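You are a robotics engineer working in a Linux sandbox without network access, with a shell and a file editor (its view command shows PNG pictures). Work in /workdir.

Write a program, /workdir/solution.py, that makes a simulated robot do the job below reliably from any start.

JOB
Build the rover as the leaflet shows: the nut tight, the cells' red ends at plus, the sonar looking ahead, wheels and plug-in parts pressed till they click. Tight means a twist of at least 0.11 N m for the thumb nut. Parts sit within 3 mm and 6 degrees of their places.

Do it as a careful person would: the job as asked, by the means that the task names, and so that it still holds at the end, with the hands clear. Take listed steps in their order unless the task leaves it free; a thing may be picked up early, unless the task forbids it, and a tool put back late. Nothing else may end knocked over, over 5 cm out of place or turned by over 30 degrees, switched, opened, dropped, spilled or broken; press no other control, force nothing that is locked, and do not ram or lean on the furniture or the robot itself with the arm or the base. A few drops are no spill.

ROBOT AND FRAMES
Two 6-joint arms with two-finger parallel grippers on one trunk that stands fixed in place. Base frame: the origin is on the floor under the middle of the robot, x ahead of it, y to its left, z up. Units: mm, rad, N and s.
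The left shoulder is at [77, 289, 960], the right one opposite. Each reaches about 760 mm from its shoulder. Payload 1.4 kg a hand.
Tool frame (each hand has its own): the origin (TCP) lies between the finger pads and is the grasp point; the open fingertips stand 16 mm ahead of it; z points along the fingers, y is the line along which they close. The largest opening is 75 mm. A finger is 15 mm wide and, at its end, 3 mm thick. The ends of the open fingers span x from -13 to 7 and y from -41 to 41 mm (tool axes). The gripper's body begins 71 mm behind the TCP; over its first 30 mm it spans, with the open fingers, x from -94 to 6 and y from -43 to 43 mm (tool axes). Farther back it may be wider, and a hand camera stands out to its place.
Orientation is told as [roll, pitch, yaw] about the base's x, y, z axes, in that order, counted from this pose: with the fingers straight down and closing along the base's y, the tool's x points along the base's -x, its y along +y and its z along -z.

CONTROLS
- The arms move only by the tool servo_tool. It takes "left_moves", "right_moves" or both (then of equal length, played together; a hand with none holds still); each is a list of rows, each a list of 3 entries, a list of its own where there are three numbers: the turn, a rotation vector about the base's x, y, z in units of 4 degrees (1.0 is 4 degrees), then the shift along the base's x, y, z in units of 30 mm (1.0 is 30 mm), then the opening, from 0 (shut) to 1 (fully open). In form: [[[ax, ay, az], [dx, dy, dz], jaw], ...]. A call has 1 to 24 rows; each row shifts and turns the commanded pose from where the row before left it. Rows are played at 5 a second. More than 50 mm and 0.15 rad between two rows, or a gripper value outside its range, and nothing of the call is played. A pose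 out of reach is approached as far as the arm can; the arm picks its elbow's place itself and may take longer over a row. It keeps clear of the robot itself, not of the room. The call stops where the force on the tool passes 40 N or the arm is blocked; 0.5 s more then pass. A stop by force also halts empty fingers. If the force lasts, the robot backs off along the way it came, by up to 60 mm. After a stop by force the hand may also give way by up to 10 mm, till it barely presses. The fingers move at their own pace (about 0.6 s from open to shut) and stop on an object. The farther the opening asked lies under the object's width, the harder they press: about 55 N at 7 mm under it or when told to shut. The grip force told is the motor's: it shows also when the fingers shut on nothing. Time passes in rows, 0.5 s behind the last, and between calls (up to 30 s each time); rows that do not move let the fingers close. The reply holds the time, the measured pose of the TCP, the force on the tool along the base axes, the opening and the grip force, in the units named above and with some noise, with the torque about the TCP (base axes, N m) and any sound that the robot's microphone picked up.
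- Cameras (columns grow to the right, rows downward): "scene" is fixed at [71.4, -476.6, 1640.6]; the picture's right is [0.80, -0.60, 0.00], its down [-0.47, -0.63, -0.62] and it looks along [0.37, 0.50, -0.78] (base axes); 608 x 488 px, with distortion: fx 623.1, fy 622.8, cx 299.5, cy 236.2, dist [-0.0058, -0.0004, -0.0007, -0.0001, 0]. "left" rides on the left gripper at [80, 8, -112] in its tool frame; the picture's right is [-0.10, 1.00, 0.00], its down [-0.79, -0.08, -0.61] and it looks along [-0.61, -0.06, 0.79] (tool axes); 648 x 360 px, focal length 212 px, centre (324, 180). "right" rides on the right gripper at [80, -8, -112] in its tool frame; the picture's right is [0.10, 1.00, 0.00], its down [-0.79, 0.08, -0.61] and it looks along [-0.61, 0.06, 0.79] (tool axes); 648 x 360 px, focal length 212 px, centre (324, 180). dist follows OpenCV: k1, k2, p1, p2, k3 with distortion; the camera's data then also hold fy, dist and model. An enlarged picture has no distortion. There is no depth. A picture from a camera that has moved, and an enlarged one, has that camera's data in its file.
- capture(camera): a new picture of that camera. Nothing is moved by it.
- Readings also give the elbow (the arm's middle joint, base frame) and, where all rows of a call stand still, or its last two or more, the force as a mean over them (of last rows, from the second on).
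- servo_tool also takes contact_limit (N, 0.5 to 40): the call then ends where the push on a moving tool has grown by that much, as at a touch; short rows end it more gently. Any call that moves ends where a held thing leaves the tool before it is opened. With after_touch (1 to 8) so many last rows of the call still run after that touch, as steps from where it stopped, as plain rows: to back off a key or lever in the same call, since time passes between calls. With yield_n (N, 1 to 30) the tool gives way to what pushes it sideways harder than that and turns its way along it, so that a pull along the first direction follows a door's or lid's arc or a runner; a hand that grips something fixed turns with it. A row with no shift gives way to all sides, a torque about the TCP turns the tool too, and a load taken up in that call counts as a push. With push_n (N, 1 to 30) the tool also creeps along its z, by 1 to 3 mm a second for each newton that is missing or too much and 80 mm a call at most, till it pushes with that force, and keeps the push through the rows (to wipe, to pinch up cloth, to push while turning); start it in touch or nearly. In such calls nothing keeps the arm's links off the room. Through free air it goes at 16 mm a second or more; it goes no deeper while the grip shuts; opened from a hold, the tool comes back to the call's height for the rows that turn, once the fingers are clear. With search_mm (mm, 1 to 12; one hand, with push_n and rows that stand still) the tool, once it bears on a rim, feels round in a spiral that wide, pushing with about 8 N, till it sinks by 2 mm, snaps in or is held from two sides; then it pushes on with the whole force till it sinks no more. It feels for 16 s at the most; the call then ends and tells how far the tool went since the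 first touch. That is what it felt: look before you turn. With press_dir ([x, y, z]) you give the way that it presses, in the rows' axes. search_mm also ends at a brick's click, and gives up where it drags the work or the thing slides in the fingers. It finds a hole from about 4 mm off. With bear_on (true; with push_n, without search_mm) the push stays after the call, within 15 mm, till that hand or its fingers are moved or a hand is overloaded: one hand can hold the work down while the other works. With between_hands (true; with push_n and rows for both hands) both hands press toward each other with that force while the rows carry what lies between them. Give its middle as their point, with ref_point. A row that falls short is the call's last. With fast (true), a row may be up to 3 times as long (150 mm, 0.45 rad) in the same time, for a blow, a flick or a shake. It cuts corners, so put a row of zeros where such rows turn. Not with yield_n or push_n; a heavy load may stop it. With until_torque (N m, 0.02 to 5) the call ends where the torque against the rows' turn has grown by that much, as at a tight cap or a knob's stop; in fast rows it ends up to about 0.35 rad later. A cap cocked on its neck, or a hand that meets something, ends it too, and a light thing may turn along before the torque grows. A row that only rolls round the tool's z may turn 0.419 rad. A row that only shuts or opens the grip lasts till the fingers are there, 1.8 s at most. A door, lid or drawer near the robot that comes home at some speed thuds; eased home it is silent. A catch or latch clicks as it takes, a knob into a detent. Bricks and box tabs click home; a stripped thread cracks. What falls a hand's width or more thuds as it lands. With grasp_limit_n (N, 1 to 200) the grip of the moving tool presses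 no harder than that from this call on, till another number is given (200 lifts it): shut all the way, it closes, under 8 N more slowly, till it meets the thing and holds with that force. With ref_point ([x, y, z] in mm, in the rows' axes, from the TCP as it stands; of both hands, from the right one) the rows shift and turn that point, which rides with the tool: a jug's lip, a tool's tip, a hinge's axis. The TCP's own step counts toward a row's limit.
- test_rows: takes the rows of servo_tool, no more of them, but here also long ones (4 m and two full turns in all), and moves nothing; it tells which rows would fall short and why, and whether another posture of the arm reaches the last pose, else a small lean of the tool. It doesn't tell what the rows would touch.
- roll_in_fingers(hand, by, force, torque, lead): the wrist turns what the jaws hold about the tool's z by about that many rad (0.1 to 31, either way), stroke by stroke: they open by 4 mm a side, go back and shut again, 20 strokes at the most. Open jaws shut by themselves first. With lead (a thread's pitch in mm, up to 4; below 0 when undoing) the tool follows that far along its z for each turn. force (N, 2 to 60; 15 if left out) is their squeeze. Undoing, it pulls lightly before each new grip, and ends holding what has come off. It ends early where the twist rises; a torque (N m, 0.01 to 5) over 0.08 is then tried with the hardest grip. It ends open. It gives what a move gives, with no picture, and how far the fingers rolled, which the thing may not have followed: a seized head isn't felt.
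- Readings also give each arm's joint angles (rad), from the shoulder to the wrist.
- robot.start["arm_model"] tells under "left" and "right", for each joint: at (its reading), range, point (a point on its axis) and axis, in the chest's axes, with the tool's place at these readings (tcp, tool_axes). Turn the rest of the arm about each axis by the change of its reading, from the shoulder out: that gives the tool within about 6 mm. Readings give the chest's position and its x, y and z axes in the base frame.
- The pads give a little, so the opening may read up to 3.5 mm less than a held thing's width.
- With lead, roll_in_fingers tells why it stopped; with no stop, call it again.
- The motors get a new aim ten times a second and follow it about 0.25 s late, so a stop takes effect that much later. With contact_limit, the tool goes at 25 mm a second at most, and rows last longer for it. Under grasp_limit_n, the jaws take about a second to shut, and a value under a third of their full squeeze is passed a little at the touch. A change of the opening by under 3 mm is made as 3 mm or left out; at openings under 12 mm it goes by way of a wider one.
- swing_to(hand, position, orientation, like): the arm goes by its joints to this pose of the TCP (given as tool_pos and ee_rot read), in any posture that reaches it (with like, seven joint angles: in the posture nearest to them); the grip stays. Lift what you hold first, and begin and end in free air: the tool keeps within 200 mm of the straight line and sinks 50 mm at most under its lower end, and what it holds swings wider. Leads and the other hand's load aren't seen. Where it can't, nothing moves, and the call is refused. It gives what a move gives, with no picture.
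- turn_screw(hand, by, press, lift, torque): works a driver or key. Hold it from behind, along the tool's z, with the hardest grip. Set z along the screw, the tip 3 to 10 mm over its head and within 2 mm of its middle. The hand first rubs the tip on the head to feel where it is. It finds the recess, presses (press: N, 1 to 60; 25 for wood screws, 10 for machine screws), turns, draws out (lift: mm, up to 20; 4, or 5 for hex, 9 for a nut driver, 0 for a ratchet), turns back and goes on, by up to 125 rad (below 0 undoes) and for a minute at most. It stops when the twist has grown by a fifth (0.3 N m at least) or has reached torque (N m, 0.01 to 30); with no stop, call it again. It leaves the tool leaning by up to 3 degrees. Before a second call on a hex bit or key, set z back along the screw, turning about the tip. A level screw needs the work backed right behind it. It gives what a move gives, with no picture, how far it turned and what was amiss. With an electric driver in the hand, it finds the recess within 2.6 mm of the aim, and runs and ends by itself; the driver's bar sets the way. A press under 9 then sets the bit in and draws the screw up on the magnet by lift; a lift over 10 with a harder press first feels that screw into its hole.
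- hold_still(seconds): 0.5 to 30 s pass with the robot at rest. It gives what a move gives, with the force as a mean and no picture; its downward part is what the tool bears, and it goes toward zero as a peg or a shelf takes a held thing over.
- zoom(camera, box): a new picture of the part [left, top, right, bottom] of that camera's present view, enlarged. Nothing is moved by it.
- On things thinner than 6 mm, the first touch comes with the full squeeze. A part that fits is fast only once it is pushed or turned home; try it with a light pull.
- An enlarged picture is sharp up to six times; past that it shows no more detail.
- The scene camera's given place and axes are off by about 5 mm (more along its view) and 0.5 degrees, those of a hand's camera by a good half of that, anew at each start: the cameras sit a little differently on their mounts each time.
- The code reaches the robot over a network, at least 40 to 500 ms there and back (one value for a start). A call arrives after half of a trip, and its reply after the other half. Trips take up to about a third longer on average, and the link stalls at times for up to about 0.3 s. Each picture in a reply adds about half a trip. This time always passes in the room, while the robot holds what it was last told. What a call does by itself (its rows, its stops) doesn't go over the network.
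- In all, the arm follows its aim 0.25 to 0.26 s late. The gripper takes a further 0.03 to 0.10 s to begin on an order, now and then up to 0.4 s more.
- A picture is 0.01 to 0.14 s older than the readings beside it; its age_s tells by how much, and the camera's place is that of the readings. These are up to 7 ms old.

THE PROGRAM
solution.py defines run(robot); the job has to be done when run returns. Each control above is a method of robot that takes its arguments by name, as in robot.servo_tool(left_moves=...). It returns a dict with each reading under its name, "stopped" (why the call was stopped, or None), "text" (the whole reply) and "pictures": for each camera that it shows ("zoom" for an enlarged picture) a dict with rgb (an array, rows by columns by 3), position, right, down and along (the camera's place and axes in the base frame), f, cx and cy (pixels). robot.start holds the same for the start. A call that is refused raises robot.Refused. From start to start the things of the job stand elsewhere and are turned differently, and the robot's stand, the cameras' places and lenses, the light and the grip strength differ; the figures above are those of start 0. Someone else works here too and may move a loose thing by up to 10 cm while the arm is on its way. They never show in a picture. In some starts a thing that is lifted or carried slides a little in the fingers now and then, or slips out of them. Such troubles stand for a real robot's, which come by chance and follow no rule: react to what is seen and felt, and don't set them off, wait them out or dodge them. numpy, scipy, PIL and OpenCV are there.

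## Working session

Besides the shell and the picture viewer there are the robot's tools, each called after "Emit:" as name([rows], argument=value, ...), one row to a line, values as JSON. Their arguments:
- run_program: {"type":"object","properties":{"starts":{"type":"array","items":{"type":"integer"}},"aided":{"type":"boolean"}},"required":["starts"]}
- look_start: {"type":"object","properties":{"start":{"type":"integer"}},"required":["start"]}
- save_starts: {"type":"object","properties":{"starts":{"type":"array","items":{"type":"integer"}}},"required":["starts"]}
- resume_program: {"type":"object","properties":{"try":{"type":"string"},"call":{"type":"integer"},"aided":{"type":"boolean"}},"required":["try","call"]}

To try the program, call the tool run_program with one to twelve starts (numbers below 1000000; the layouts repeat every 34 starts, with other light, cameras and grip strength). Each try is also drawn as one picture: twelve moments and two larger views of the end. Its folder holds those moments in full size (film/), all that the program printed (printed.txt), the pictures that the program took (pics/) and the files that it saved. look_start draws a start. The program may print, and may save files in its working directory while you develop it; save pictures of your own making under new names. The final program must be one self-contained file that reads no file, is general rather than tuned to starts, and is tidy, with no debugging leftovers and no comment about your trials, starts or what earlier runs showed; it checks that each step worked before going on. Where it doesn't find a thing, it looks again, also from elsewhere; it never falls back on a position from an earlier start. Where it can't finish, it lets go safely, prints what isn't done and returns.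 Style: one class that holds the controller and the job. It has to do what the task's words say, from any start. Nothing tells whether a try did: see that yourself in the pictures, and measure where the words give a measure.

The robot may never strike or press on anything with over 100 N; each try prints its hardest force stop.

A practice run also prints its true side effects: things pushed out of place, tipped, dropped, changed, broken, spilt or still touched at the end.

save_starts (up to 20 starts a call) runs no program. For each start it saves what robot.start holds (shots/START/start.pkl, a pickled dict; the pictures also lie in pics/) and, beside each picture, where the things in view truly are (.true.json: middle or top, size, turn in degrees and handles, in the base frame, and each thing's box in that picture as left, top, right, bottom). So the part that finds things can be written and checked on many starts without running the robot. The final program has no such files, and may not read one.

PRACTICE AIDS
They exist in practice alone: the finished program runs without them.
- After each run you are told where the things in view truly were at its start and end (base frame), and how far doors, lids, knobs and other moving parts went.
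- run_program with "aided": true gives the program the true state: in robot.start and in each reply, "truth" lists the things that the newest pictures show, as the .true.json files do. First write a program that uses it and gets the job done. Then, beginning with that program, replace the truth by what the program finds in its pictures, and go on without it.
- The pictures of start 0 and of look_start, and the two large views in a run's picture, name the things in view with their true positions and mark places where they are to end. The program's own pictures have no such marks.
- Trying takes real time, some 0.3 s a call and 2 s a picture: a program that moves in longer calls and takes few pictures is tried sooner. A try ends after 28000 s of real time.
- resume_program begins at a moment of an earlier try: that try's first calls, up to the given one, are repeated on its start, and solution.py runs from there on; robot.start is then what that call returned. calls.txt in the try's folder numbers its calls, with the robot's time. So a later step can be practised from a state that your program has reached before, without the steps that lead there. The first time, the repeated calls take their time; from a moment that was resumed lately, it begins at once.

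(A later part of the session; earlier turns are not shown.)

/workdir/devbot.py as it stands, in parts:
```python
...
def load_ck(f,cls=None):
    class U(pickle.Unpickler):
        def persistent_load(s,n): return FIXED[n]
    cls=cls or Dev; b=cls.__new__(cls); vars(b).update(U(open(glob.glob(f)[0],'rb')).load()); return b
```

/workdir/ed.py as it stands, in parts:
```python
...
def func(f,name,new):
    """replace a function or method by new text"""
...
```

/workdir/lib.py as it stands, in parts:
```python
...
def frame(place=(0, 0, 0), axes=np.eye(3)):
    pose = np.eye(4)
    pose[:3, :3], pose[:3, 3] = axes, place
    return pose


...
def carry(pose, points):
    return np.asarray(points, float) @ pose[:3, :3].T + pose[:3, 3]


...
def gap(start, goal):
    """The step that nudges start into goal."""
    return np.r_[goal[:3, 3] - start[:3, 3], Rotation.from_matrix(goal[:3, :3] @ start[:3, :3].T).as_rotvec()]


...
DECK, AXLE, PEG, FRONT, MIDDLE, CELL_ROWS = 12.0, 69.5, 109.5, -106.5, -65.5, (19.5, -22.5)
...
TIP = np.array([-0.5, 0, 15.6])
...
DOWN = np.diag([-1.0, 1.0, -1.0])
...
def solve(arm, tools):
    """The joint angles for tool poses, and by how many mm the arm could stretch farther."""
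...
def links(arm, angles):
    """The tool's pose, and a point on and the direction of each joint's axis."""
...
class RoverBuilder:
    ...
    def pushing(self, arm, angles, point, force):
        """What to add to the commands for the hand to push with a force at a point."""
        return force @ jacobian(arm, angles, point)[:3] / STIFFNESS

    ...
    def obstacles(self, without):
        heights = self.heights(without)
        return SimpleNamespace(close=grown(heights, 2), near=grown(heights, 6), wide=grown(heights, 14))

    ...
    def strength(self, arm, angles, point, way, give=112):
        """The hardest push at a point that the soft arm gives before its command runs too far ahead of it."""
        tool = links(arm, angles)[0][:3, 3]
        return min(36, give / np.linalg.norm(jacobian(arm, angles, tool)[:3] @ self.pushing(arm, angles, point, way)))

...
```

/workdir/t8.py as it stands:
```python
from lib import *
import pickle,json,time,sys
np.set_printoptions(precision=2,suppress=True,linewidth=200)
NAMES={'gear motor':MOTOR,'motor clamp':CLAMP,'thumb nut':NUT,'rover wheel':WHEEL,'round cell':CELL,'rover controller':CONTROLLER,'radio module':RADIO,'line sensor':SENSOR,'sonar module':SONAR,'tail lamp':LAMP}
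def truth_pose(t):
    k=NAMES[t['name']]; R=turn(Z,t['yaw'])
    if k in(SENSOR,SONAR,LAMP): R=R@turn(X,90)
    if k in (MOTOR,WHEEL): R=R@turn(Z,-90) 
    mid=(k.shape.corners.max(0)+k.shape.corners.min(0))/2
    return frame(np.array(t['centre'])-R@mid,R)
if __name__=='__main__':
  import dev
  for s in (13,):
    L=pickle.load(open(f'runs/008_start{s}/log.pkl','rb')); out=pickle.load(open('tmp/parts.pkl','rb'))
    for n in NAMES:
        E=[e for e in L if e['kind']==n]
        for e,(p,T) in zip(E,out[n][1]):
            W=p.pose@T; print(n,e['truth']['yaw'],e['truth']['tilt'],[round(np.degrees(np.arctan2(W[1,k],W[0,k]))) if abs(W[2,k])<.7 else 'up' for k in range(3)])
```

```bash
cd /workdir && cat src/g_survey.py src/h_plan.py src/i_handle.py src/j_steps.py
```

```text
    # ------------------------------------------------------------ finding things

    def overlook(self, arm, ahead, aside):
        """Go to a high pose from which the table is seen round a place."""
        side = np.sign(arm.root[1])
        tilt = np.clip((ahead - 360) / 6, 5, 35)
        place = (270 + 2 * tilt, side * np.clip(side * aside, 20, 460), self.table() + 335)
        self.travel(arm, solve(arm, frame(place, turn(Y, -tilt) @ DOWN))[0], 3)

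    def spot_chassis(self, arm):
        """Look for the yellow deck in all that a hand's camera sees."""
        pic = self.snap(arm, np.r_[0, 0, arm.lens.size])
        red, yellow, _ = np.moveaxis(tints(pic), -1, 0)
        for points, area in blobs(pic, (yellow > 0.85) & (red > 0.05) & (red < 0.5), self.table() + DECK, 16)[:3]:
            if area < 2500 or not 200 < np.median(points[:, 0]) < 800:
                continue
            middle, (first, second), degrees = cv2.minAreaRect(points[:, :2].astype(np.float32))
            close = self.photo(arm, np.r_[middle, self.table()], 300)
            for heading in degrees + 90 * (first > second) + np.array([0, 180]):
                self.chassis = frame(np.r_[middle, self.table()], turn(Z, heading))
                self.learnt[CHASSIS_SLOTS][[0, 1, 3]] = *middle, np.radians(heading)
                self.loosen_chassis(60, 20)
                if self.see_chassis(close, 25, 9):
                    return True
        return False

    def find_chassis(self):
        for ahead, aside in ((480, 100), (480, -100), (400, 250), (400, -250), (560, 200), (560, -200)):
            arm = self.arms[aside < 0]
            self.overlook(arm, ahead, aside)
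            if self.spot_chassis(arm):
                return
        raise Setback("the chassis is nowhere to be seen")

    def learn_tint(self, pic):
        """The table's colour in this camera, from beside the chassis."""
        uv = self.random.uniform(0, 1, (20000, 2)) * pic.size
        beyond = (np.abs(carry(inverse(self.chassis), on_plane(pic, uv, self.table()))[:, :2]) - (50, 122)).max(axis=1)
        u, v = uv[(beyond > 10) & (beyond < 70)].astype(int).T
        samples = tints(pic)[v, u]
        pic.arm.table_tint = commonest_tint(samples, np.median(samples, axis=0))

    def size_up(self, pic, kind, place, ups):
        """The best fit of a kind of part that rests near a place with one of the axes up."""
        others, tries = self.scenery(pic), []
        for up in ups:
            ways = len(variants(kind, lying(kind, up, place, 0)))
            for heading in np.arange(0, 360 / ways, 15):
                pose = lying(kind, up, place, heading)
                tries.append((*slide(pic, kind.shape, inverse(pic.pose) @ pose, others, 0.4 * kind.size.max() + 6, 1.0), pose))
        fits = []
        for local, _, pose in sorted(tries, key=lambda tried: -tried[1])[:4]:
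            pose[:3, 3] = on_plane(pic, pixels(pic, local[:3, 3]), pose[2, 3])
            fits.append(self.match(pic, kind.shape, pose, others, (10, 10, 2.5), (0.7, 0.7, 12)))
        return max(fits, key=lambda seen: seen.score)

    def clues(self, pic, kind):
        """Places on the table, not taken by known things, that show about as much of a kind's colour as it has."""
        places, plain = [], painted(pic, "table") | painted(pic, "wood")
        areas = np.prod(kind.size) / kind.size
        ring = np.array([turn(Z, a)[0] for a in range(0, 360, 15)]) * (0.6 * kind.size.max() + 8)
        for points, area in blobs(pic, painted(pic, kind.paint), self.table() + np.median(kind.size) / 2, 3):
            place = points.mean(axis=0)
            local = carry(inverse(pic.pose), np.vstack([place, place + ring]))
            uv = pixels(pic, local[1:])
            u, v = uv[within(pic, uv, 0)].astype(int).T
            if (0.15 * areas.min() < area < 1.3 * np.linalg.norm(areas) and 200 < place[0] < 800 and local[0, 2] < 650
                    and np.linalg.norm(local[0]) < 650 and plain[v, u].sum() > 5
                    and np.isinf(cast(self.scenery(pic), np.zeros(3), unit(local[:1]))[0][0])):
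                places.append(np.r_[place[:2], self.table() + 2])
        return places

    def missing(self):
        return [kind for kind in SEARCH_ORDER if sum(part.kind is kind for part in self.parts) < len(kind.seats)]

    def gather(self, pic, any_way):
        """Take a closer look at whatever in a picture could be a missing part."""
        for kind in self.missing():
            for place in self.clues(pic, kind):
                if kind not in self.missing() or any(np.linalg.norm(self.pose_of(part)[:2, 3] - place[:2]) < 12 for part in self.parts):
                    continue
                close = self.photo(pic.arm, place + 8 * Z, 70 + kind.size.max())
                for ups in (kind.rests[:1], kind.rests[1:])[:1 + any_way]:
                    seen = self.size_up(close, kind, place, ups)
                    self.tell("clue", kind, close, seen)
                    if seen.score > kind.likeness + 0.08:
                        self.parts.append(SimpleNamespace(kind=kind, pose=tidied(kind, seen.pose), seat=None))
                        break

    def scan(self, arm, any_way=False):
        """Note the bare table, and find missing parts, in what a hand's camera sees beyond its fingers."""
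        width, height = arm.lens.size
        for left in (0, 0.45 * width):
            pic = self.snap(arm, (left, 0, left + 0.55 * width, 0.55 * height))
            local = carry(inverse(pic.pose) @ frame(self.table() * Z), MAP_PLACES)
            uv = pixels(pic, local)
            shown = within(pic, uv, 1) & (local[..., 2] > 50) & (np.linalg.norm(local, axis=-1) < 800)
            u, v = uv[shown].astype(int).T
            for paint, known in (("table", self.bare), ("wood", self.board)):
                known[shown] |= cv2.morphologyEx(painted(pic, paint).astype(np.uint8), cv2.MORPH_OPEN, np.ones((5, 5)))[v, u] > 0
            self.gather(pic, any_way)

    def chart(self):
        """Guess how high all else stands: the wider a patch that is not seen to be flat, the higher."""
        known = np.zeros(MAP_SHAPE, np.float32)
        for body, pose in [(CHASSIS, self.chassis)] + [(part.kind.shape, part.pose) for part in self.parts]:
            stamp(known, body, pose)
        known = grown(known, 12) > 0
        labels = cv2.connectedComponents((self.bare | known).astype(np.uint8))[1]
        self.bare = (self.bare | known) & (labels == labels[cells_of(self.chassis[:3, 3])])
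        behind = np.maximum.accumulate(self.bare, axis=0) | (MAP_PLACES[..., 0] > 500)
        board = self.board & behind & (grown(self.board.astype(np.uint8), 20) > 0)
        board = cv2.morphologyEx(board.astype(np.uint8), cv2.MORPH_OPEN, np.ones((4, 4))) > 0
        width = cv2.distanceTransform((behind & ~self.bare & ~board).astype(np.uint8), cv2.DIST_L2, 3) * CELL_MM
        board = cv2.morphologyEx(board.astype(np.uint8), cv2.MORPH_CLOSE, np.ones((25, 25))) > 0
        cone = np.minimum(3.5 * np.maximum(width - 3, 0), np.where(MAP_PLACES[..., 0] > 480, 300, 100))
        self.ground = np.maximum(cone, 6.0 * board).astype(np.float32)
        self.bare &= ~board

    def survey(self):
        ahead, aside = self.chassis[:2, 3]
        for arm in self.arms[::-1]:
            for farther, wider in ((60, 90), (-70, 270)):
                self.overlook(arm, ahead + farther, aside + wider * np.sign(arm.root[1]))
                self.scan(arm)
        self.chart()

    # ------------------------------------------------------------ planning

    def obstacles(self, without):
        heights = self.heights(without)
        return SimpleNamespace(close=grown(heights, 2), near=grown(heights, 6), wide=grown(heights, 14))

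    def costs(self, arm, tools, opening, obstacles):
        """How awkward each tool pose is to come down to; endless where it is out of reach or meets something."""
        angles, room = self.feasible(arm, tools)
        above = tools.copy()
        above[:, 2, 3] += 30
        room = np.minimum(room, self.feasible(arm, above)[1] + 0.1)
        good = np.flatnonzero((room > 0.1) & (np.abs(angles[:, 0]) < 1.3) & (tools[:, 0, 3] > 180))
        ends, rest = hand_points(opening)
        good = good[headroom(obstacles.close, tools[good], ends) > 1]
        good = good[headroom(obstacles.near, tools[good], rest) > 4]
        wrists = links(arm, angles[good])[1][:, 3:5] - 60 * Z
        good = good[(wrists[..., 2] > obstacles.wide[cells_of(wrists)]).all(axis=1)]
        tight = ((headroom(obstacles.near, tools[good], ends) < 1) * 0.5
                 + np.clip(1 - headroom(obstacles.wide, tools[good], rest) / 15, 0, 1))
        costs = np.full(len(tools), np.inf)
        costs[good] = tight + 4 * np.maximum(0, 0.4 - room[good]) + 0.1 * np.abs(angles[good, 5])
        return costs

    def free_spots(self, part, obstacles, count=16):
        """Places on bare table, well apart, where a part can be put down between two grips."""
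        bare = self.bare & (obstacles.close < self.table() + 1)
        room = cv2.distanceTransform(bare.astype(np.uint8), cv2.DIST_L2, 3) * CELL_MM
        places = MAP_PLACES[..., :2]
        reach = np.min([np.linalg.norm(places - arm.root[:2], axis=-1) for arm in self.arms], axis=0)
        merit = (np.minimum(room, 70) - 0.5 * np.maximum(0, np.abs(reach - 360) - 80)
                 - 0.1 * np.linalg.norm(places - self.chassis[:2, 3], axis=-1))
        merit[room < np.linalg.norm(part.kind.shape.corners, axis=1).max() + 14] = -np.inf
        spots = []
        while len(spots) < count and np.isfinite(merit.max()):
            best = np.unravel_index(merit.argmax(), MAP_SHAPE)
            spots.append((np.r_[places[best], self.table()], (70 - merit[best]) / 60))
            merit[np.linalg.norm(places - places[best], axis=-1) < 45] = -np.inf
        return spots

    def best_moves(self, kind, starts, goals, goal_costs, seating, obstacles, arms):
        """For each start pose, the cheapest way to take the part and bring it to one of the goal poses."""
        takes, puts = (np.array([variants(kind, pose) for pose in poses]) for poses in (starts, goals))
        if not seating:
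            puts = puts[:, :1]
        goal_costs, puts = np.repeat(goal_costs, puts.shape[1]), puts.reshape(-1, 4, 4)
        totals, moves = np.full(len(starts), np.inf), [None] * len(starts)
        for hold, arm in itertools.product(holds(kind, upward(starts[0]), upward(goals[0]), seating), arms):
            tools = takes @ hold.pose
            take = self.costs(arm, tools.reshape(-1, 4, 4), hold.width + 8, obstacles).reshape(takes.shape[:2])
            if np.isinf(take.min()):
                continue
            put = self.costs(arm, puts @ hold.pose, hold.width + 6, obstacles) + goal_costs
            tilting = (hold.tilts[0] / 45) ** 2 + (hold.tilts[1] / (14 if seating else 45)) ** 2
            cost = take.min(axis=1) + put.min() + tilting + hold.width / 100
            for k in np.flatnonzero(cost < totals):
                totals[k], moves[k] = cost[k], SimpleNamespace(
                    arm=arm, hold=hold, start=takes[k, take[k].argmin()], goal=puts[put.argmin()], seating=seating,
                    chassis=self.chassis)
        return totals, moves

    def plan(self, part, seats):
        """The first move of the shortest series that brings a part to a seat, putting it down on the way if need be."""
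        kind, obstacles = part.kind, self.obstacles(part)
        spots = functools.lru_cache(None)(lambda: self.free_spots(part, obstacles))

        def onward(starts, stops):
            goals, costs = staged(stops) if stops else (np.array([self.chassis @ seat for seat in seats]), np.zeros(len(seats)))
            if not len(goals) or (not stops and upward(starts[0])[2] != 1):
                return np.full(len(starts), np.inf), [None] * len(starts)
            return self.best_moves(kind, starts, goals, costs, not stops, obstacles, self.arms)

        @functools.lru_cache(None)
        def staged(stops):
            up = kind.rests[stops[0]]
            turns = len(variants(kind, lying(kind, up, np.zeros(3), 0)))
            headings = np.arange(0, 360, 20)
            poses = np.array([lying(kind, up, spot, heading) for spot, _ in spots() for heading in headings])
            if not len(poses):
                return poses, np.zeros(0)
            distinct = max(1, len(headings) // turns) if len(headings) % turns == 0 or turns > len(headings) else len(headings)
            costs = onward(poses.reshape(len(spots()), -1, 4, 4)[:, :distinct].reshape(-1, 4, 4), stops[1:])[0]
            costs = np.tile(costs.reshape(-1, distinct), len(headings) // distinct) + [[cost] for _, cost in spots()]
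            return poses[np.isfinite(costs.ravel())], costs[np.isfinite(costs)]

        upright = next(k for k, rest in enumerate(kind.rests) if rest[2] == 1)
        sunk = self.table() - carry(part.pose, kind.shape.corners)[:, 2].min()
        best, start = (np.inf, None), shifted(part.pose, max(0, sunk) * Z)
        for length in range(4):
            for stops in itertools.product(range(len(kind.rests)), repeat=length):
                ups = [upward(part.pose), *(kind.rests[k] for k in stops)]
                if (not stops or stops[-1] == upright) and all(a @ b >= 0 for a, b in zip(ups, ups[1:])):
                    (cost,), (move,) = onward(start[None], stops)
                    if cost + 3 * length < best[0]:
                        best = cost + 3 * length, move
            if best[0] < 3 * length + 5:
                break
        return best[1]

    # ------------------------------------------------------------ taking and putting

    def see_part(self, pic, part, mm, degrees):
        """Look for a part that lies within so many mm and degrees of where it was last seen."""
        seen = self.match(pic, part.kind.shape, part.pose, self.scenery(pic, part), (mm, mm, 1.2), (0.7, 0.7, degrees),
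                          seek=2.5 * mm, turns=10 * np.arange(-(degrees // 8), degrees // 8 + 1))
        self.tell("part", part, pic, seen)
        if seen.score > part.kind.likeness:
            part.pose = seen.pose
        return seen.score > part.kind.likeness

    def see_load(self, pic):
        """Find how the part sits between the fingers."""
        part = pic.arm.load
        for mm, degrees in ((1.0, 2), (5, 12)):
            seen = self.match(pic, part.kind.shape, pic.tool @ part.taken, self.scenery(pic, part), (mm, 0.4, mm),
                              (1, degrees, 1), pic.tool[:3, :3], seek=2 * mm)
            self.tell("load", part, pic, seen)
            if seen.score > part.kind.likeness:
                part.held = inverse(pic.tool) @ seen.pose
                part.taken = part.taken if mm == 1 else part.held
                return True
        return False

    def take(self, part, move):
        arm, hold, kind = move.arm, move.hold, part.kind
        part.pose, arm.opening = frame(part.pose[:3, 3], move.start[:3, :3]), min(FULL_OPENING, hold.width + 12)

        def above(mm):
            return shifted(part.pose @ hold.pose, mm * Z)

        self.travel(arm, solve(arm, above(30))[0], 3)
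        if not self.see_part(self.photo(arm, part.pose[:3, 3], 90), part, 4, 8):
            raise Setback(f"the {part.kind.name} is not where it was")
        self.settle(arm, above(kind.depth + 4 + (kind.shape.corners @ upward(part.pose)).max()), 2.5, 6)
        self.settle(arm, above(0))
        if self.see_part(self.photo(arm, part.pose[:3, 3], 70), part, 1.5, 2):
            self.settle(arm, above(0))
        held = inverse(self.tool(arm)) @ part.pose
        across = held[:3, :3] @ hold.pose[:3, 1]
        part.taken = part.held = nudged(held, np.r_[-held[1, 3] * Y, np.cross(across, Y)])
        self.grip(arm, 0)
        self.tell("grip", part, hold.width, self.width(arm), gap(inverse(hold.pose), part.held))
        if not -4.5 < self.width(arm) - hold.width < 1.5:
            self.let_go(arm, hold.width + 12)
            raise Setback(f"the fingers missed the {part.kind.name}")
        arm.load, part.width = part, self.width(arm)
        self.lift(arm, 40)

    def let_go(self, arm, opening):
        self.grip(arm, opening)
        arm.load = None
        self.lift(arm, 45)

    def check_load(self, arm):
        if self.width(arm) < arm.load.width - 4:
            part, arm.load = arm.load, None
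            raise Setback(f"the {part.kind.name} slipped out of the fingers")

    def put_down(self, part, move):
        arm = move.arm
        self.travel(arm, solve(arm, shifted(move.goal @ inverse(part.held), 25 * Z))[0], 3)
        self.check_load(arm)
        self.see_load(self.photo(arm, carry(self.tool(arm), part.held[:3, 3]), 70))
        goal = move.goal @ inverse(part.held)
        self.settle(arm, shifted(goal, 4 * Z), 3, 3)
        self.glide(arm, shifted(goal, -3 * Z), 2)
        self.relax(arm)
        part.pose = move.goal
        self.let_go(arm, move.hold.width + 10)
        self.see_part(self.photo(arm, part.pose[:3, 3], 80), part, 3, 8)

    def sight_load(self, arm, seat):
        """By how much the load misses a pose in the chassis's frame."""
        self.check_load(arm)
        pic = self.photo(arm, carry(self.chassis, seat[:3, 3]), 110)
        self.see_load(pic)
        if not self.see_chassis(pic):
            raise Setback("the chassis is not where it was")
        miss = gap(seat, inverse(self.chassis) @ self.tool(arm) @ arm.load.held)
        self.tell("miss", arm.load, miss)
        return miss

    def line_up(self, arm, seat, way, mm, along):
        """Hold the load at a pose in the chassis's frame, by sight."""
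        def measure():
            return np.kron(np.eye(2), self.chassis[:3, :3]) @ self.sight_load(arm, seat)

        return self.trim(arm, measure, arm.load.held[:3, 3], way, mm, along)

    def enter(self, arm, seat):
        """Bring the load into the mouth of its seat. Where it lands beside that, draw back and aim anew."""
        part, aside, inward = arm.load, np.zeros(3), way_in(arm.load.kind, seat)
        mouth = shifted(seat, -part.kind.travel * inward)
        self.sight_load(arm, mouth)
        for _ in range(8):
            way = self.dipping(arm, carry(self.chassis, mouth[:3, 3])) if inward[2] else self.chassis[:3, :3] @ inward
            start = shifted(mouth, aside - 4 * way @ self.chassis[:3, :3])
            self.glide(arm, shifted(self.chassis @ start @ inverse(part.held), 3 * Z), 6, 1)
            self.line_up(arm, start, way, 0.6, 2.2)
            if inward[2]:
                self.dip(arm, 9)
                self.push(arm, carry(self.chassis, mouth[:3, 3]), -Z, [2, 4])
            else:
                self.glide(arm, shifted(self.tool(arm), 9 * way), 2)
            miss = self.sight_load(arm, mouth)[:3]
            self.tell("force", self.force(arm), self.chassis[:2, 3])
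            if miss @ inward > 2.3:
                return
            aside = (0.5 * aside - 0.3 * np.clip(miss, -2, 2) + self.random.normal(0, 0.4, 3)) * (inward == 0)
            self.relax(arm)
            self.glide(arm, shifted(self.tool(arm), -8 * self.chassis[:3, :3] @ inward), 4, 0)
        raise Setback(f"the {part.kind.name} does not go in")

    def push(self, arm, point, way, forces):
        """Add to the push at a point, row by row."""
        self.send([(arm, self.command(arm) + np.outer(forces, self.pushing(arm, self.joints(arm), point, way)))], 1)

    def strength(self, arm, angles, point, way, give=112):
        """The hardest push at a point that the soft arm gives before its command runs too far ahead of it."""
        tool = links(arm, angles)[0][:3, 3]
        return min(36, give / np.linalg.norm(jacobian(arm, angles, tool)[:3] @ self.pushing(arm, angles, point, way)))

    def press(self, arm, point, way):
        """Push at a point with a growing force, till there is a snap."""
        self.heard, angles, command = "", self.joints(arm), self.motors(arm)
        most, per_newton = self.strength(arm, angles, point, way), self.pushing(arm, angles, point, way)
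        for force in np.linspace(10, most, 9):
            self.send([(arm, np.linspace(self.command(arm), command + force * per_newton, 3)[1:])], 1)
            self.tell("press", force, None, self.force(arm), self.heard.split("clock")[-1])
            if "snap" in self.heard:
                break
        self.relax(arm)
        return "snap" in self.heard

    def relax(self, arm):
        """Take the push off a hand, leaving it where it is."""
        self.send([(arm, np.linspace(self.command(arm), self.motors(arm), 5)[1:])], 1)

    def seat(self, part, move):
        arm, kind = move.arm, part.kind
        seat = inverse(move.chassis) @ move.goal
        inward = way_in(kind, seat)
        above = shifted(seat, 14 * Z - (kind.travel + 5) * inward)
        self.travel(arm, solve(arm, self.chassis @ above @ inverse(part.held))[0], 3)
        self.enter(arm, seat)
        home, part.seat = self.chassis @ seat, seat
        if kind is WHEEL:
            for _ in range(3):
                self.glide(arm, shifted(self.tool(arm), 3 * self.chassis[:3, :3] @ inward), 2)
                self.sight_load(arm, seat)
                self.tell("force", self.force(arm), self.chassis[:2, 3])
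        elif kind is not NUT:
            self.glide(arm, shifted(home @ inverse(part.held), -2 * Z), 3, 1)
            self.push(arm, home[:3, 3], -Z, [2, 4])
        self.sight_load(arm, seat)
        clicked = kind.push > 10 and self.press(arm, home[:3, 3], -Z)
        self.relax(arm)
        self.let_go(arm, move.hold.width + 8)
        self.loosen_chassis(1, 0.5)
        return clicked

    def tell(self, *args):
        pass

    # ------------------------------------------------------------ work for two hands

    def bracing(self, arm, points, way, obstacles):
        """Tool poses for shut fingers to push a way at one of the points, with their costs."""
        turns = np.array(list(itertools.product(range(0, 360, 20), (0, 15, 30, 45), range(0, 360, 30))))
        axes = Rotation.from_euler("ZYZ", turns, degrees=True).as_matrix() @ DOWN
        tools = np.array([frame(point, a) for point in points for a in axes]) @ frame(-TIP)
        raised = tools.copy()
        raised[:, 2, 3] += 12
        costs = self.costs(arm, raised, 0, obstacles) + 3 * (1 - tools[:, :3, 2] @ way)
        best = np.argsort(costs)[:min(400, np.isfinite(costs).sum())]
        return tools[best], costs[best]

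    def plan_strokes(self, nut):
        """The arm that turns the nut, its poses on the chassis through a stroke, and the other arm's pose."""
        obstacles, best = self.obstacles(nut), (np.inf, None)
        ring = np.array([nut.seat @ frame((0, 0, -2), turn(Z, -a) @ DOWN) @ frame(-TIP) for a in range(0, 720, 15)])
        for arm in self.arms:
            other, costs = self.partner(arm), self.costs(arm, self.chassis @ ring, 36, obstacles)
            braces, brace_costs = self.bracing(other, carry(self.chassis, [(-20, MIDDLE, DECK), (0, FRONT, DECK + 6)]), -Z, obstacles)
            angles = solve(arm, self.chassis @ ring)[0]
            rooms = np.array([clearance(other, solve(other, braces)[0], arm, at[None]) for at in angles[:24]] * 2)
            for first, count in itertools.product(range(24), (5, 7, 9, 11)):
                stroke = np.s_[first:first + count]
                room = rooms[stroke].min(axis=0)
                total = costs[stroke].max() + brace_costs + np.where(room > 15, np.maximum(0, 70 - room) / 15, np.inf) + 16 / count
                if len(total) and total.min() < best[0]:
                    best = total.min(), (arm, ring[stroke], braces[total.argmin()])
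                    facts = arm.side, count, total.min(), room[total.argmin()]
        self.tell("strokes", *facts)
        if best[1] is None:
            raise Setback("there is no room to turn the nut")
        return best[1]

    def hold_down(self, arm, goal):
        """Press the chassis on the table with shut fingers."""
        arm.opening, point = 0.0, carry(goal, TIP)
        self.travel(arm, solve(arm, shifted(goal, 35 * Z))[0], 2)
        self.settle(arm, shifted(goal, 10 * Z), 3, 5)
        self.glide(arm, shifted(goal, -8 * Z), 4, 1)
        self.push(arm, point, -Z, np.linspace(0, min(15, self.strength(arm, self.joints(arm), point, -Z, 75)), 7))

    def twist(self, arm):
        """The torque with which a hand turns clockwise, the friction of its wrist included."""
        return self.reading[arm.side + "_moment"][2]

    def see_nut(self, arm, nut):
        """How far the nut stands above its seat."""
        pic = self.photo(arm, self.pose_of(nut)[:3, 3], 110)
        if not self.see_chassis(pic, 6, 2):
            raise Setback("the chassis is not where it was")
        seen = self.match(pic, NUT.shape, shifted(self.pose_of(nut), Z), self.scenery(pic, nut), (0.3, 0.3, 4), 0.5, seek=5)
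        self.tell("part", nut, pic, seen)
        return gap(self.pose_of(nut), seen.pose)[2]

    def stroke(self, arm, nut, poses, squeeze):
        """Take the nut at the first of the poses and turn it through the others."""
        self.see_nut(arm, nut)
        if np.greater(apart(self.tool(arm), self.chassis @ poses[0]), (9, 15)).any():
            self.lift(arm, 25)
            self.route(arm, solve(arm, shifted(self.chassis @ poses[0], 25 * Z))[0], 2)
        self.settle(arm, self.chassis @ poses[0], 1.5, 1.5)
        self.grip(arm, 0, grasp_limit_n=squeeze)
        shift = gap(self.chassis @ poses[0], self.tool(arm))[:3] * (1, 1, 0) - 2 * Z
        self.follow(arm, solve(arm, np.array([shifted(self.chassis @ pose, shift) for pose in poses[1:]]))[0], 1)
        twist = self.twist(arm)
        self.tell("twist", squeeze, twist, self.force(arm), self.width(arm), self.heard, (self.command(arm) - self.motors(arm)) * 100, gap(self.chassis @ poses[-1], self.tool(arm))[:3])
        self.grip(arm, 38)
        self.swing(arm, self.motors(arm))
        self.follow(arm, solve(arm, np.array([shifted(self.chassis @ pose, 2 * Z) for pose in poses[-2::-1]]))[0], 2)
        return twist
```

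```bash
cd /workdir && cat devbot.py solution.py build.py ed.py; cat runs/039_start26/printed.txt | tail -40
```

```text
from lib import *
import pickle,time
np.set_printoptions(precision=2,suppress=True,linewidth=200)
def slim(pic):
    d=dict(vars(pic)); d['rgb']=pic.rgb.astype(np.uint8); d['arm']=pic.arm.side; d.pop('slopes',0); d['fingers']=None; return d
import re,traceback,cv2
from t8 import NAMES,truth_pose
def short(text):
    return ' '.join(l for l in text.split('\n') if not re.match(r'\s*(clock|left_|right_|chest|left joints|right joints|:)',l))[:200]
class Dev(RoverBuilder):
    verbose=True; save=True; n=0; quiet=('load',)
    def tell(self,what,*a):
        if what=='twist': a=a[:4]
        if not self.verbose or what in self.quiet: return
        c='%6.1f %s'%(self.reading['clock'],what); F=lambda g:np.r_[g[:3],np.degrees(g[3:])].round(1)
        if what in('part','load'):
            part,pic,seen=a; ref=part.pose if what=='part' else pic.tool@part.taken
            g=gap(ref,seen.pose)
            if what=='load': g=np.kron(np.eye(2),pic.tool[:3,:3].T)@g
            print(c,part.kind.name,'%.2f'%seen.score,seen.count,F(g))
            if self.save:
                import dev; self.n+=1; cv2.imwrite('v%03d_%s.jpg'%(self.n,what),dev.draw(pic,[(part.kind.shape,seen.local)]+self.scenery(pic,part),1))
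        elif what=='clue':
            kind,pic,seen=a; import dev; self.n+=1; cv2.imwrite('v%03d_%s_%.2f.jpg'%(self.n,kind.name.replace(' ','_'),seen.score),dev.draw(pic,[(kind.shape,seen.local)],1))
            self.__dict__.setdefault('cl',[]).append('%s %.2f'%(kind.name[-5:],seen.score))
        elif what=='grip': print(c,a[1],a[2],F(a[3]))
        elif what=='miss': print(c,F(a[1]))
        elif what=='press': print(c,a[0],a[2],short(a[3]))
        else: print(c,*a)
def all_truth(s):
    import json,glob
    T={}
    for f in glob.glob('/workdir/shots/%d/pics/*.true.json'%(s%34)):
        d=json.load(open(f)); d=d if isinstance(d,list) else d.get('things',d)
        for t in d: T[t['name'],tuple(np.round(t['centre']))]=t
    return list(T.values())
def from_truth(b,truth):
    ch=[t for t in truth if t['name']=='rover chassis'][0]
    b.learnt[60:]=*ch['centre'][:2],740,np.radians(ch['yaw']); b.chassis=b.resting_chassis()
    b.parts=[SimpleNamespace(kind=NAMES[t['name']],pose=truth_pose(t),seat=None) for t in truth if t['name'] in NAMES]
    for p in b.parts: p.pose=tidied(p.kind,p.pose)
    b.ground[:]=0; b.bare[:]=False
    xs=np.array([p.pose[:2,3] for p in b.parts]); lo,hi=cells_of(xs.min(0)-15),cells_of(xs.max(0)+15); b.bare[lo[0]:hi[0],lo[1]:hi[1]]=True
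    g=np.full(MAP_SHAPE,-999,np.float32)
    for t in truth:
        T=frame((*t['centre'][:2],0),turn(Z,t.get('yaw',0)))
        if t['name']=='wheel rest': stamp(g,shape([(block((150,130,20)),'wood')]),T)
    lf=[t for t in truth if t['name']=='leaflet']
    T=frame((*lf[0]['centre'][:2],0),turn(Z,lf[0]['yaw'])) if lf else frame((ch['centre'][0]+230,ch['centre'][1],0),turn(Z,-90))
    for k in range(12): stamp(g,shape([(block((390,10,2*min(275,30*k+30)),(0,-45+9*k,0)),'wood')]),T)
    b.ground=np.maximum(b.ground,g)
def guarded(f):
    def run(robot):
        try: f(robot)
        except Exception: print(''.join(traceback.format_exc().split('\n  File')[-3:])[-900:])
    return run
import glob,os
class Counting:
    def __init__(s,robot,n=0): s.r=robot; s.n=n; s.start=robot.start; s.Refused=robot.Refused
    def __getattr__(s,k):
        f=getattr(s.r,k)
        def g(**kw): s.n+=1; return f(**kw)
        return g
FIXED={k.name:k for k in LEAFLET_ORDER}; FIXED['chassis']=CHASSIS
def checkpoint(b,label=''):
    class P(pickle.Pickler):
        def persistent_id(s,o): return next((n for n,k in FIXED.items() if k is o),None)
    d={k:v for k,v in vars(b).items() if k not in('robot','reading')}
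    with open('ck_%d_%.1f.pkl'%(b.robot.n,b.reading['clock']),'wb') as f: P(f).dump(d)
    print('CK',b.robot.n,label)
def builder(robot,cls,runs=None):
    """a fresh builder, or one restored from the checkpoint that matches a resumed moment"""
    if robot.start['clock']<1: return cls(Counting(robot)),True
    class U(pickle.Unpickler):
        def persistent_load(s,n): return FIXED[n]
    fs=sorted(glob.glob('/workdir/runs/%s/ck_*.pkl'%(runs or '*_'+os.getcwd().split('_')[-1])))
    f=min(fs[::-1],key=lambda f:abs(float(f.split('_')[-1][:-4])-robot.start['clock']))
    b=cls.__new__(cls); vars(b).update(U(open(f,'rb')).load()); b.robot=Counting(robot,int(f.split('_')[-2])); b.reading=dict(robot.start); print('from',f,robot.start['clock']); return b,False
def start_no(): return int(re.search(r'start(\d+)',os.getcwd()).group(1))
def aided_setup(b):
    from_truth(b,all_truth(start_no()))
    for arm in b.arms: b.swing(arm,b.motors(arm))
    for arm in b.arms:
        b.travel(arm,solve(arm,frame((300,np.sign(arm.root[1])*170,1030),turn(Y,-10)@DOWN))[0],3)
        assert b.learn_mount(arm) and b.calibrate(arm)
    checkpoint(b,'calibrated')
def fit_part(b,p):
    for _ in range(4):
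        seats=[s for s in p.kind.seats if not any(q.seat is not None and q.kind is p.kind and apart(q.seat,s)[0]<5 for q in b.parts)]
        m=b.plan(p,seats); print('PLAN',p.kind.name,m and (m.arm.side,m.seating,np.round(m.hold.tilts),m.hold.width))
        b.take(p,m)
        if m.seating: r=b.seat(p,m); checkpoint(b,p.kind.name); return r
        b.put_down(p,m)

def show_map(b,name='map.png'):
    h=b.heights()-b.table(); im=cv2.applyColorMap((np.sqrt(np.clip(h,0,300)/300)*255).astype(np.uint8),cv2.COLORMAP_JET); im[b.bare&(h<1)]=(120,170,120); cv2.imwrite(name,im[::-1,::-1])
def setup(b):
    for arm in b.arms: b.swing(arm,b.motors(arm))
    b.find_chassis()
    for arm in b.arms:
        b.overlook(arm,420,b.chassis[1,3]+np.sign(arm.root[1])*200)
        assert b.learn_mount(arm) and b.calibrate(arm)
    b.survey(); show_map(b); T=all_truth(start_no())
    err=[min(np.linalg.norm(truth_pose(t)[:2,3]-p.pose[:2,3]) for t in T if NAMES.get(t['name']) is p.kind) for p in b.parts]
    print('missing',[k.name for k in b.missing()],'worst %.0f'%max(err),'|',', '.join(b.cl))
    checkpoint(b,'surveyed')
def load_ck(f,cls=None):
    class U(pickle.Unpickler):
        def persistent_load(s,n): return FIXED[n]
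    cls=cls or Dev; b=cls.__new__(cls); vars(b).update(U(open(glob.glob(f)[0],'rb')).load()); return b
import sys; sys.path.insert(0,'/workdir')
from devbot import *
@guarded
def run(robot):
    b,fresh=builder(robot,Dev); b.heard=''
    L,R=b.arms
    b.grip(R,38,grasp_limit_n=200); b.lift(R,40); b.relax(L); b.lift(L,40); b.route(L,L.home,0)
    checkpoint(b,'free')
    for p in [p for p in b.parts if p.kind is WHEEL and p.seat is None]: print(fit_part(b,p))
import glob
open('/workdir/lib.py','w').write(''.join(open(f).read() for f in sorted(glob.glob('/workdir/src/*.py'))))
def sub(f,*pairs):
    f='/workdir/src/'+f; s=open(f).read()
    for a,b in zip(pairs[::2],pairs[1::2]):
        assert s.count(a)>=1,(f,a)
        s=s.replace(a,b)
    open(f,'w').write(s)
def func(f,name,new):
    """replace a function or method by new text"""
    import re
    f='/workdir/src/'+f; s=open(f).read()
    m=re.search(r'^( *)(@.*\n *)?def %s\('%name,s,re.M); ind=len(m.group(1))
    e=re.compile(r'^ {0,%d}[^ \n]'%ind,re.M).search(s,s.index('\n',m.end())+1)
    end=e.start() if e else len(s); tail=s[m.start():end]; tail=tail[len(tail.rstrip('\n')):]
    open(f,'w').write(s[:m.start()]+(new.strip('\n')+tail if new.strip() else '')+s[end:])
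 834.2 load wheel 0.92 463 [-0.4 -0.2 -0.1 -0.   0.   0.3]
 834.2 miss [ 9.4  1.5  0.1 -0.2 -0.6 -0.2]
 834.2 force [-1.99  2.45  0.32] [451.53 -74.26]
 836.6 load wheel 0.93 464 [-0.4 -0.2 -0.1  0.   0.   0.3]
 836.6 miss [ 9.5  2.5  0.2 -0.1 -1.  -0.4]
 836.6 force [-1.74  2.95  0.44] [452.09 -74.17]
 836.6 load wheel 0.92 463 [-0.4 -0.2 -0.1  0.   0.1  0.3]
 836.6 miss [ 9.6  2.4  0.2 -0.  -1.  -0.4]
CK 446 wheel
False
PLAN wheel ('left', True, array([24., 24.]), np.float64(44.0))
 863.8 grip 44.0 42.5 [ 0.2  0.   1.4  0.  -0.7 -0. ]
 870.6 load wheel 0.92 452 [-2.2 -0.3  0.7  0.   0.   0.1]
 870.6 miss [-10.   13.   12.8   0.7   0.2  -1.4]
 872.9 load wheel 0.90 376 [-2.  -0.2  0.6  0.1  0.3  0.2]
 872.9 miss [ 2.3 -0.3  1.2  0.3 -0.7 -0.1]
 875.5 load wheel 0.93 367 [-2.  -0.2  0.6  0.1  0.3  0.2]
 875.5 miss [ 2.3 -0.6  0.7  0.2 -0.7 -0.1]
 878.0 load wheel 0.94 348 [-1.8 -0.3  0.4  0.1  0.4  0.2]
 878.0 miss [ 2.5 -0.7  0.7  0.3 -0.7 -0.2]
 880.5 load wheel 0.93 361 [-1.9 -0.2  0.5  0.1  0.5  0.2]
 880.5 miss [ 2.5 -0.8  0.7  0.2 -0.8 -0.1]
 883.0 load wheel 0.92 362 [-1.9 -0.2  0.5  0.1  0.4  0.2]
 883.0 miss [ 2.5 -0.4  0.7  0.6 -0.7 -0.2]
 885.9 load wheel 0.92 290 [-1.9 -0.2  0.5  0.1  0.4  0.2]
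 885.9 miss [ 6.3  0.5 -1.6  0.6 -0.7 -0.2]
 885.9 force [ 3.12 -4.11 -0.86] [452.46 -72.61]
 888.2 load wheel 0.95 285 [-1.8 -0.3  0.4  0.1  0.6  0.2]
 888.2 miss [-5.4  0.4 -1.6  0.5 -0.8 -0.1]
 888.2 force [ 2.5  -4.17  0.07] [451.89 -72.79]
 890.5 load wheel 0.93 287 [-1.7 -0.2  0.3  0.1  0.6  0.2]
 890.5 miss [-5.1  0.4 -1.5  0.3 -0.3 -0.2]
 890.5 force [ 2.77 -4.31 -0.13] [451.95 -73.49]
 892.9 load wheel 0.91 292 [-1.9 -0.3  0.5  0.1  0.5  0.3]
 892.9 miss [-5.1  0.4 -1.5  0.1  0.2 -0.3]
 892.9 force [ 2.68 -4.23  0.21] [452.38 -72.91]
 892.9 load wheel 0.93 287 [-1.8 -0.3  0.4  0.1  0.6  0.3]
 892.9 miss [-5.   0.4 -1.5  0.2  0.1 -0.3]
CK 484 wheel
False
```

View /workdir/start0/pics/000_scene.png

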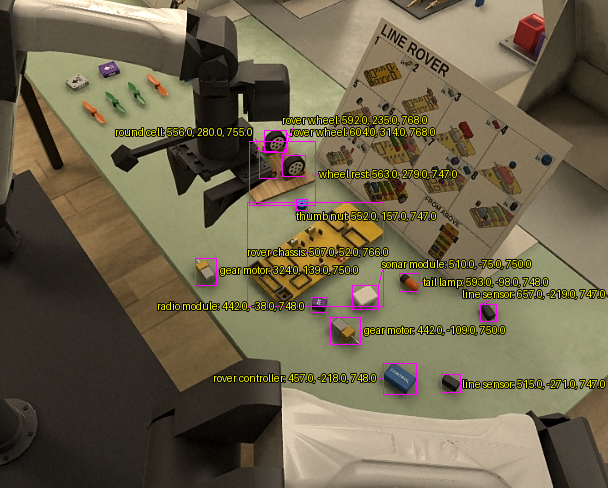

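```bash
cd /workdir && ls; ls runs/039_start26 | head -30; ls runs/039_start26/film; grep CK runs/039_start26/printed.txt
```

```text
__pycache__
build.py
calib.py
dev.py
devbot.py
ed.py
harness.py
kin.py
lib.py
mont.py
pics
plot.py
pm.py
runs
shots
solution.py
src
start0
t1.py
t10.py
t11.py
t12.py
t13.py
t14.py
t15.py
t16.py
t17.py
t18.py
t19.py
t2.py
t3.py
t4.py
t5.py
t6.py
t7.py
t8.py
t9.py
tmp
calls.txt
ck_389_760.1.pkl
ck_446_843.1.pkl
ck_484_899.4.pkl
film
film.png
pics
printed.txt
solution.py
v029_load.jpg
v030_load.jpg
v031_load.jpg
v032_load.jpg
v033_load.jpg
v034_load.jpg
v035_load.jpg
v036_load.jpg
v037_load.jpg
v038_load.jpg
v039_load.jpg
v040_load.jpg
v041_load.jpg
v042_load.jpg
v043_load.jpg
v044_load.jpg
v045_load.jpg
v046_load.jpg
v047_load.jpg
v048_load.jpg
v049_load.jpg
00_746s.png
01_746s.png
02_786s.png
03_786s.png
04_786s.png
05_829s.png
06_829s.png
07_873s.png
08_873s.png
09_873s.png
10_900s.png
11_900s.png
CK 389 free
CK 446 wheel
CK 484 wheel
```

View /workdir/runs/039_start26/film/11_900s.png

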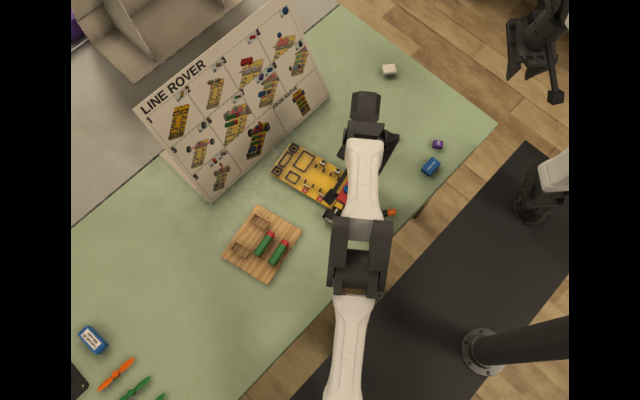

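View /workdir/runs/039_start26/v049_load.jpg

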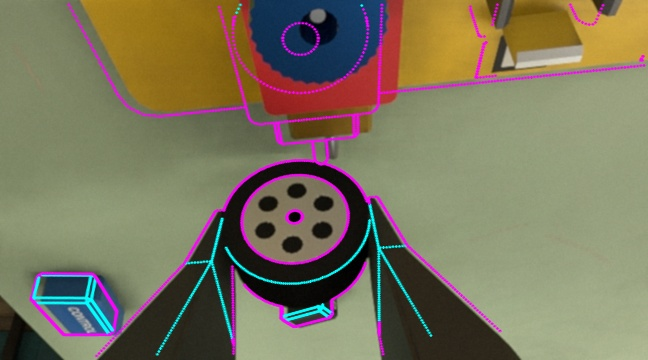

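```bash
cd /workdir && python3 - <<'E'
from ed import *
func('j_steps.py','bracing','''
    def bracing(self, arm, points, way, obstacles):
        """Tool poses for shut fingers to push a way at one of the points, with their costs."""
        turns = np.array(list(itertools.product(range(0, 360, 20), (0, 15, 30, 45, 55, 65), range(0, 360, 30))))
        axes = Rotation.from_euler("ZYZ", turns, degrees=True).as_matrix() @ DOWN
        tools = np.array([frame(point, a) for point in points for a in axes]) @ frame(-TIP)
        backed = tools.copy()
        backed[:, :3, 3] -= 12 * way
        costs = self.costs(arm, backed, 0, obstacles) + 3 * (1 - tools[:, :3, 2] @ way)
        best = np.argsort(costs)[:min(400, np.isfinite(costs).sum())]
        return tools[best], costs[best]
''')
E
python3 build.py
cat > t20.py <<'E'
from devbot import *
b=load_ck('runs/039_start26/ck_484*')
print(b.chassis[:3,3], np.degrees(np.arctan2(b.chassis[1,0],b.chassis[0,0])))
for a in b.arms: print(np.degrees(a.limits).round().T)
ob=b.obstacles(None)
for arm in b.arms:
    s=np.sign((arm.root-b.chassis[:3,3])@b.chassis[:3,0])
    p=carry(b.chassis,(s*68,AXLE,22)); way=-s*b.chassis[:3,0]
    T,c=b.bracing(arm,[p],way,ob); print(arm.side,len(T))
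    for t,k in list(zip(T,c))[:60:4]:
        q=solve(arm,t)[0]; per=b.pushing(arm,q,p,way)
        print('%.2f'%k,t[:3,2],t[:3,0],np.degrees(q).round(),'%.0f'%b.strength(arm,q,p,way),gap(t,links(arm,q+30*per)[0])[:3].round())
E
OMP_NUM_THREADS=1 python3 t20.py
```

```text
[452.3  -72.98 743.46] 102.15753049434848
[[-173.  -88.  -12.  -74.  -88. -118.]
 [ 148.  118.  161.  102.   88.  118.]]
[[-148.  -88.  -12.  -74.  -88. -118.]
 [ 173.  118.  161.  102.   88.  118.]]
left 180
0.46 [ 0.16 -0.89 -0.42] [-0.89  0.06 -0.45] [-27.  47. 114. -32. -47. -32.] 33 [ 21. -62.  81.]
0.74 [ 0.41 -0.71 -0.57] [-0.89 -0.18 -0.41] [-34.  38. 122. -32. -21. -45.] 21 [  7. -87. 129.]
0.92 [ 0.12 -0.7  -0.71] [-0.91  0.2  -0.35] [-32.  39. 103.   5. -32. -22.] 20 [  28. -100.  122.]
0.97 [ 0.12 -0.7  -0.71] [-0.98 -0.17 -0.  ] [-30.  41. 104.   3. -33. -50.] 23 [ 25. -87. 111.]
1.04 [ 0.12 -0.7  -0.71] [ 0.79  0.5  -0.35] [-41.  32. 118.  -7. -27.  89.] 15 [   7. -126.  175.]
1.23 [-0.14 -0.81 -0.57] [-0.8   0.43 -0.41] [-28.  48.  89.  19. -52.   0.] 27 [ 31. -82.  85.]
1.35 [ 0.63 -0.53 -0.57] [-0.44  0.37 -0.82] [-49.  33. 124. -32.   7.  -6.] 15 [ -15. -137.  179.]
1.43 [ 0.16 -0.89 -0.42] [ 0.82  0.36 -0.45] [-36.  44. 128. -49. -40.  81.] 22 [ -7. -81. 122.]
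1.54 [-0.12 -0.7  -0.71] [-0.79  0.5  -0.35] [-31.  46.  85.  29. -42.   1.] 22 [  34. -104.  103.]
1.59 [-0.12 -0.7  -0.71] [-0.39  0.69 -0.61] [-33.  43.  89.  27. -41.  29.] 19 [  38. -117.  120.]
1.64 [ 0.25 -0.43 -0.87] [-0.97 -0.06 -0.25] [-38.  36.  99.  17. -11. -41.] 15 [  29. -139.  160.]
1.69 [-0.41 -0.71 -0.57] [-0.87  0.5  -0.  ] [-27.  66.  55.  64. -56.   5.] 30 [ 20. -83.  68.]
1.72 [ 0.63 -0.53 -0.57] [-0.64 -0.77 -0.  ] [-41.  41. 130. -45.   1. -91.] 19 [-17. -95. 144.]
1.86 [ 0.54 -0.45 -0.71] [-0.15  0.78 -0.61] [-52.  32. 115. -11.   8.  21.] 13 [  -4. -163.  191.]
1.98 [ 0.54 -0.45 -0.71] [-0.64 -0.77 -0.  ] [-41.  34. 124. -23.   0. -91.] 16 [  -4. -111.  166.]
right 185
0.42 [-0.16  0.89 -0.42] [-0.98 -0.17  0.  ] [ -1.  61.  76.  66.  63. -25.] 36 [-28.  59.  39.]
0.62 [-0.14  0.81 -0.57] [-0.8  -0.43 -0.41] [  3.  49.  86.  56.  54. -42.] 32 [-40.  74.  53.]
0.91 [-0.12  0.7  -0.71] [-0.91  0.2   0.35] [ 2. 50. 86. 52. 44. 18.] 33 [-38.  69.  51.]
1.04 [-0.35  0.61 -0.71] [-0.87 -0.5   0.  ] [  8.  59.  65.  78.  41. -30.] 29 [-25.  94.  55.]
1.27 [-0.14  0.81 -0.57] [-0.41 -0.58 -0.71] [  4.  44.  92.  53.  54. -71.] 30 [-42.  79.  53.]
1.45 [ 0.35  0.61 -0.71] [-0.74 -0.28 -0.61] [  9.  25. 126.  -2.  33. -11.] 26 [-76.  84.  45.]
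1.58 [-0.25  0.43 -0.87] [-0.97 -0.06  0.25] [10. 52. 74. 67. 28.  7.] 27 [-32.  99.  56.]
1.63 [ 0.14  0.81 -0.57] [-0.1  -0.56 -0.82] [  5.  30. 120.  11.  52. -66.] 28 [-72.  77.  47.]
1.75 [ 0.41  0.71 -0.57] [-0.87  0.5   0.  ] [ -1.  37. 128. -19.  46.  44.] 29 [-81.  58.  38.]
1.79 [-0.25  0.43 -0.87] [-0.87 -0.5   0.  ] [ 12.  50.  75.  66.  28. -20.] 26 [-35. 108.  53.]
2.00 [ 0.35  0.61 -0.71] [-0.87  0.5   0.  ] [  3.  32. 124.  -3.  36.  42.] 28 [-77.  67.  45.]
2.05 [-0.09  0.49 -0.87] [-0.78 -0.58 -0.25] [ 12.  39.  91.  49.  30. -27.] 26 [-46. 104.  54.]
2.13 [-0.25  0.43 -0.87] [-0.81  0.4   0.43] [ 7. 51. 77. 65. 27. 34.] 29 [-31.  90.  56.]
2.17 [ 0.09  0.49 -0.87] [-0.62 -0.65 -0.43] [ 14.  30. 105.  32.  27. -32.] 25 [-53. 106.  51.]
2.19 [ 0.09  0.49 -0.87] [-0.78  0.58  0.25] [  5.  35. 106.  31.  29.  48.] 29 [-56.  79.  54.]
```

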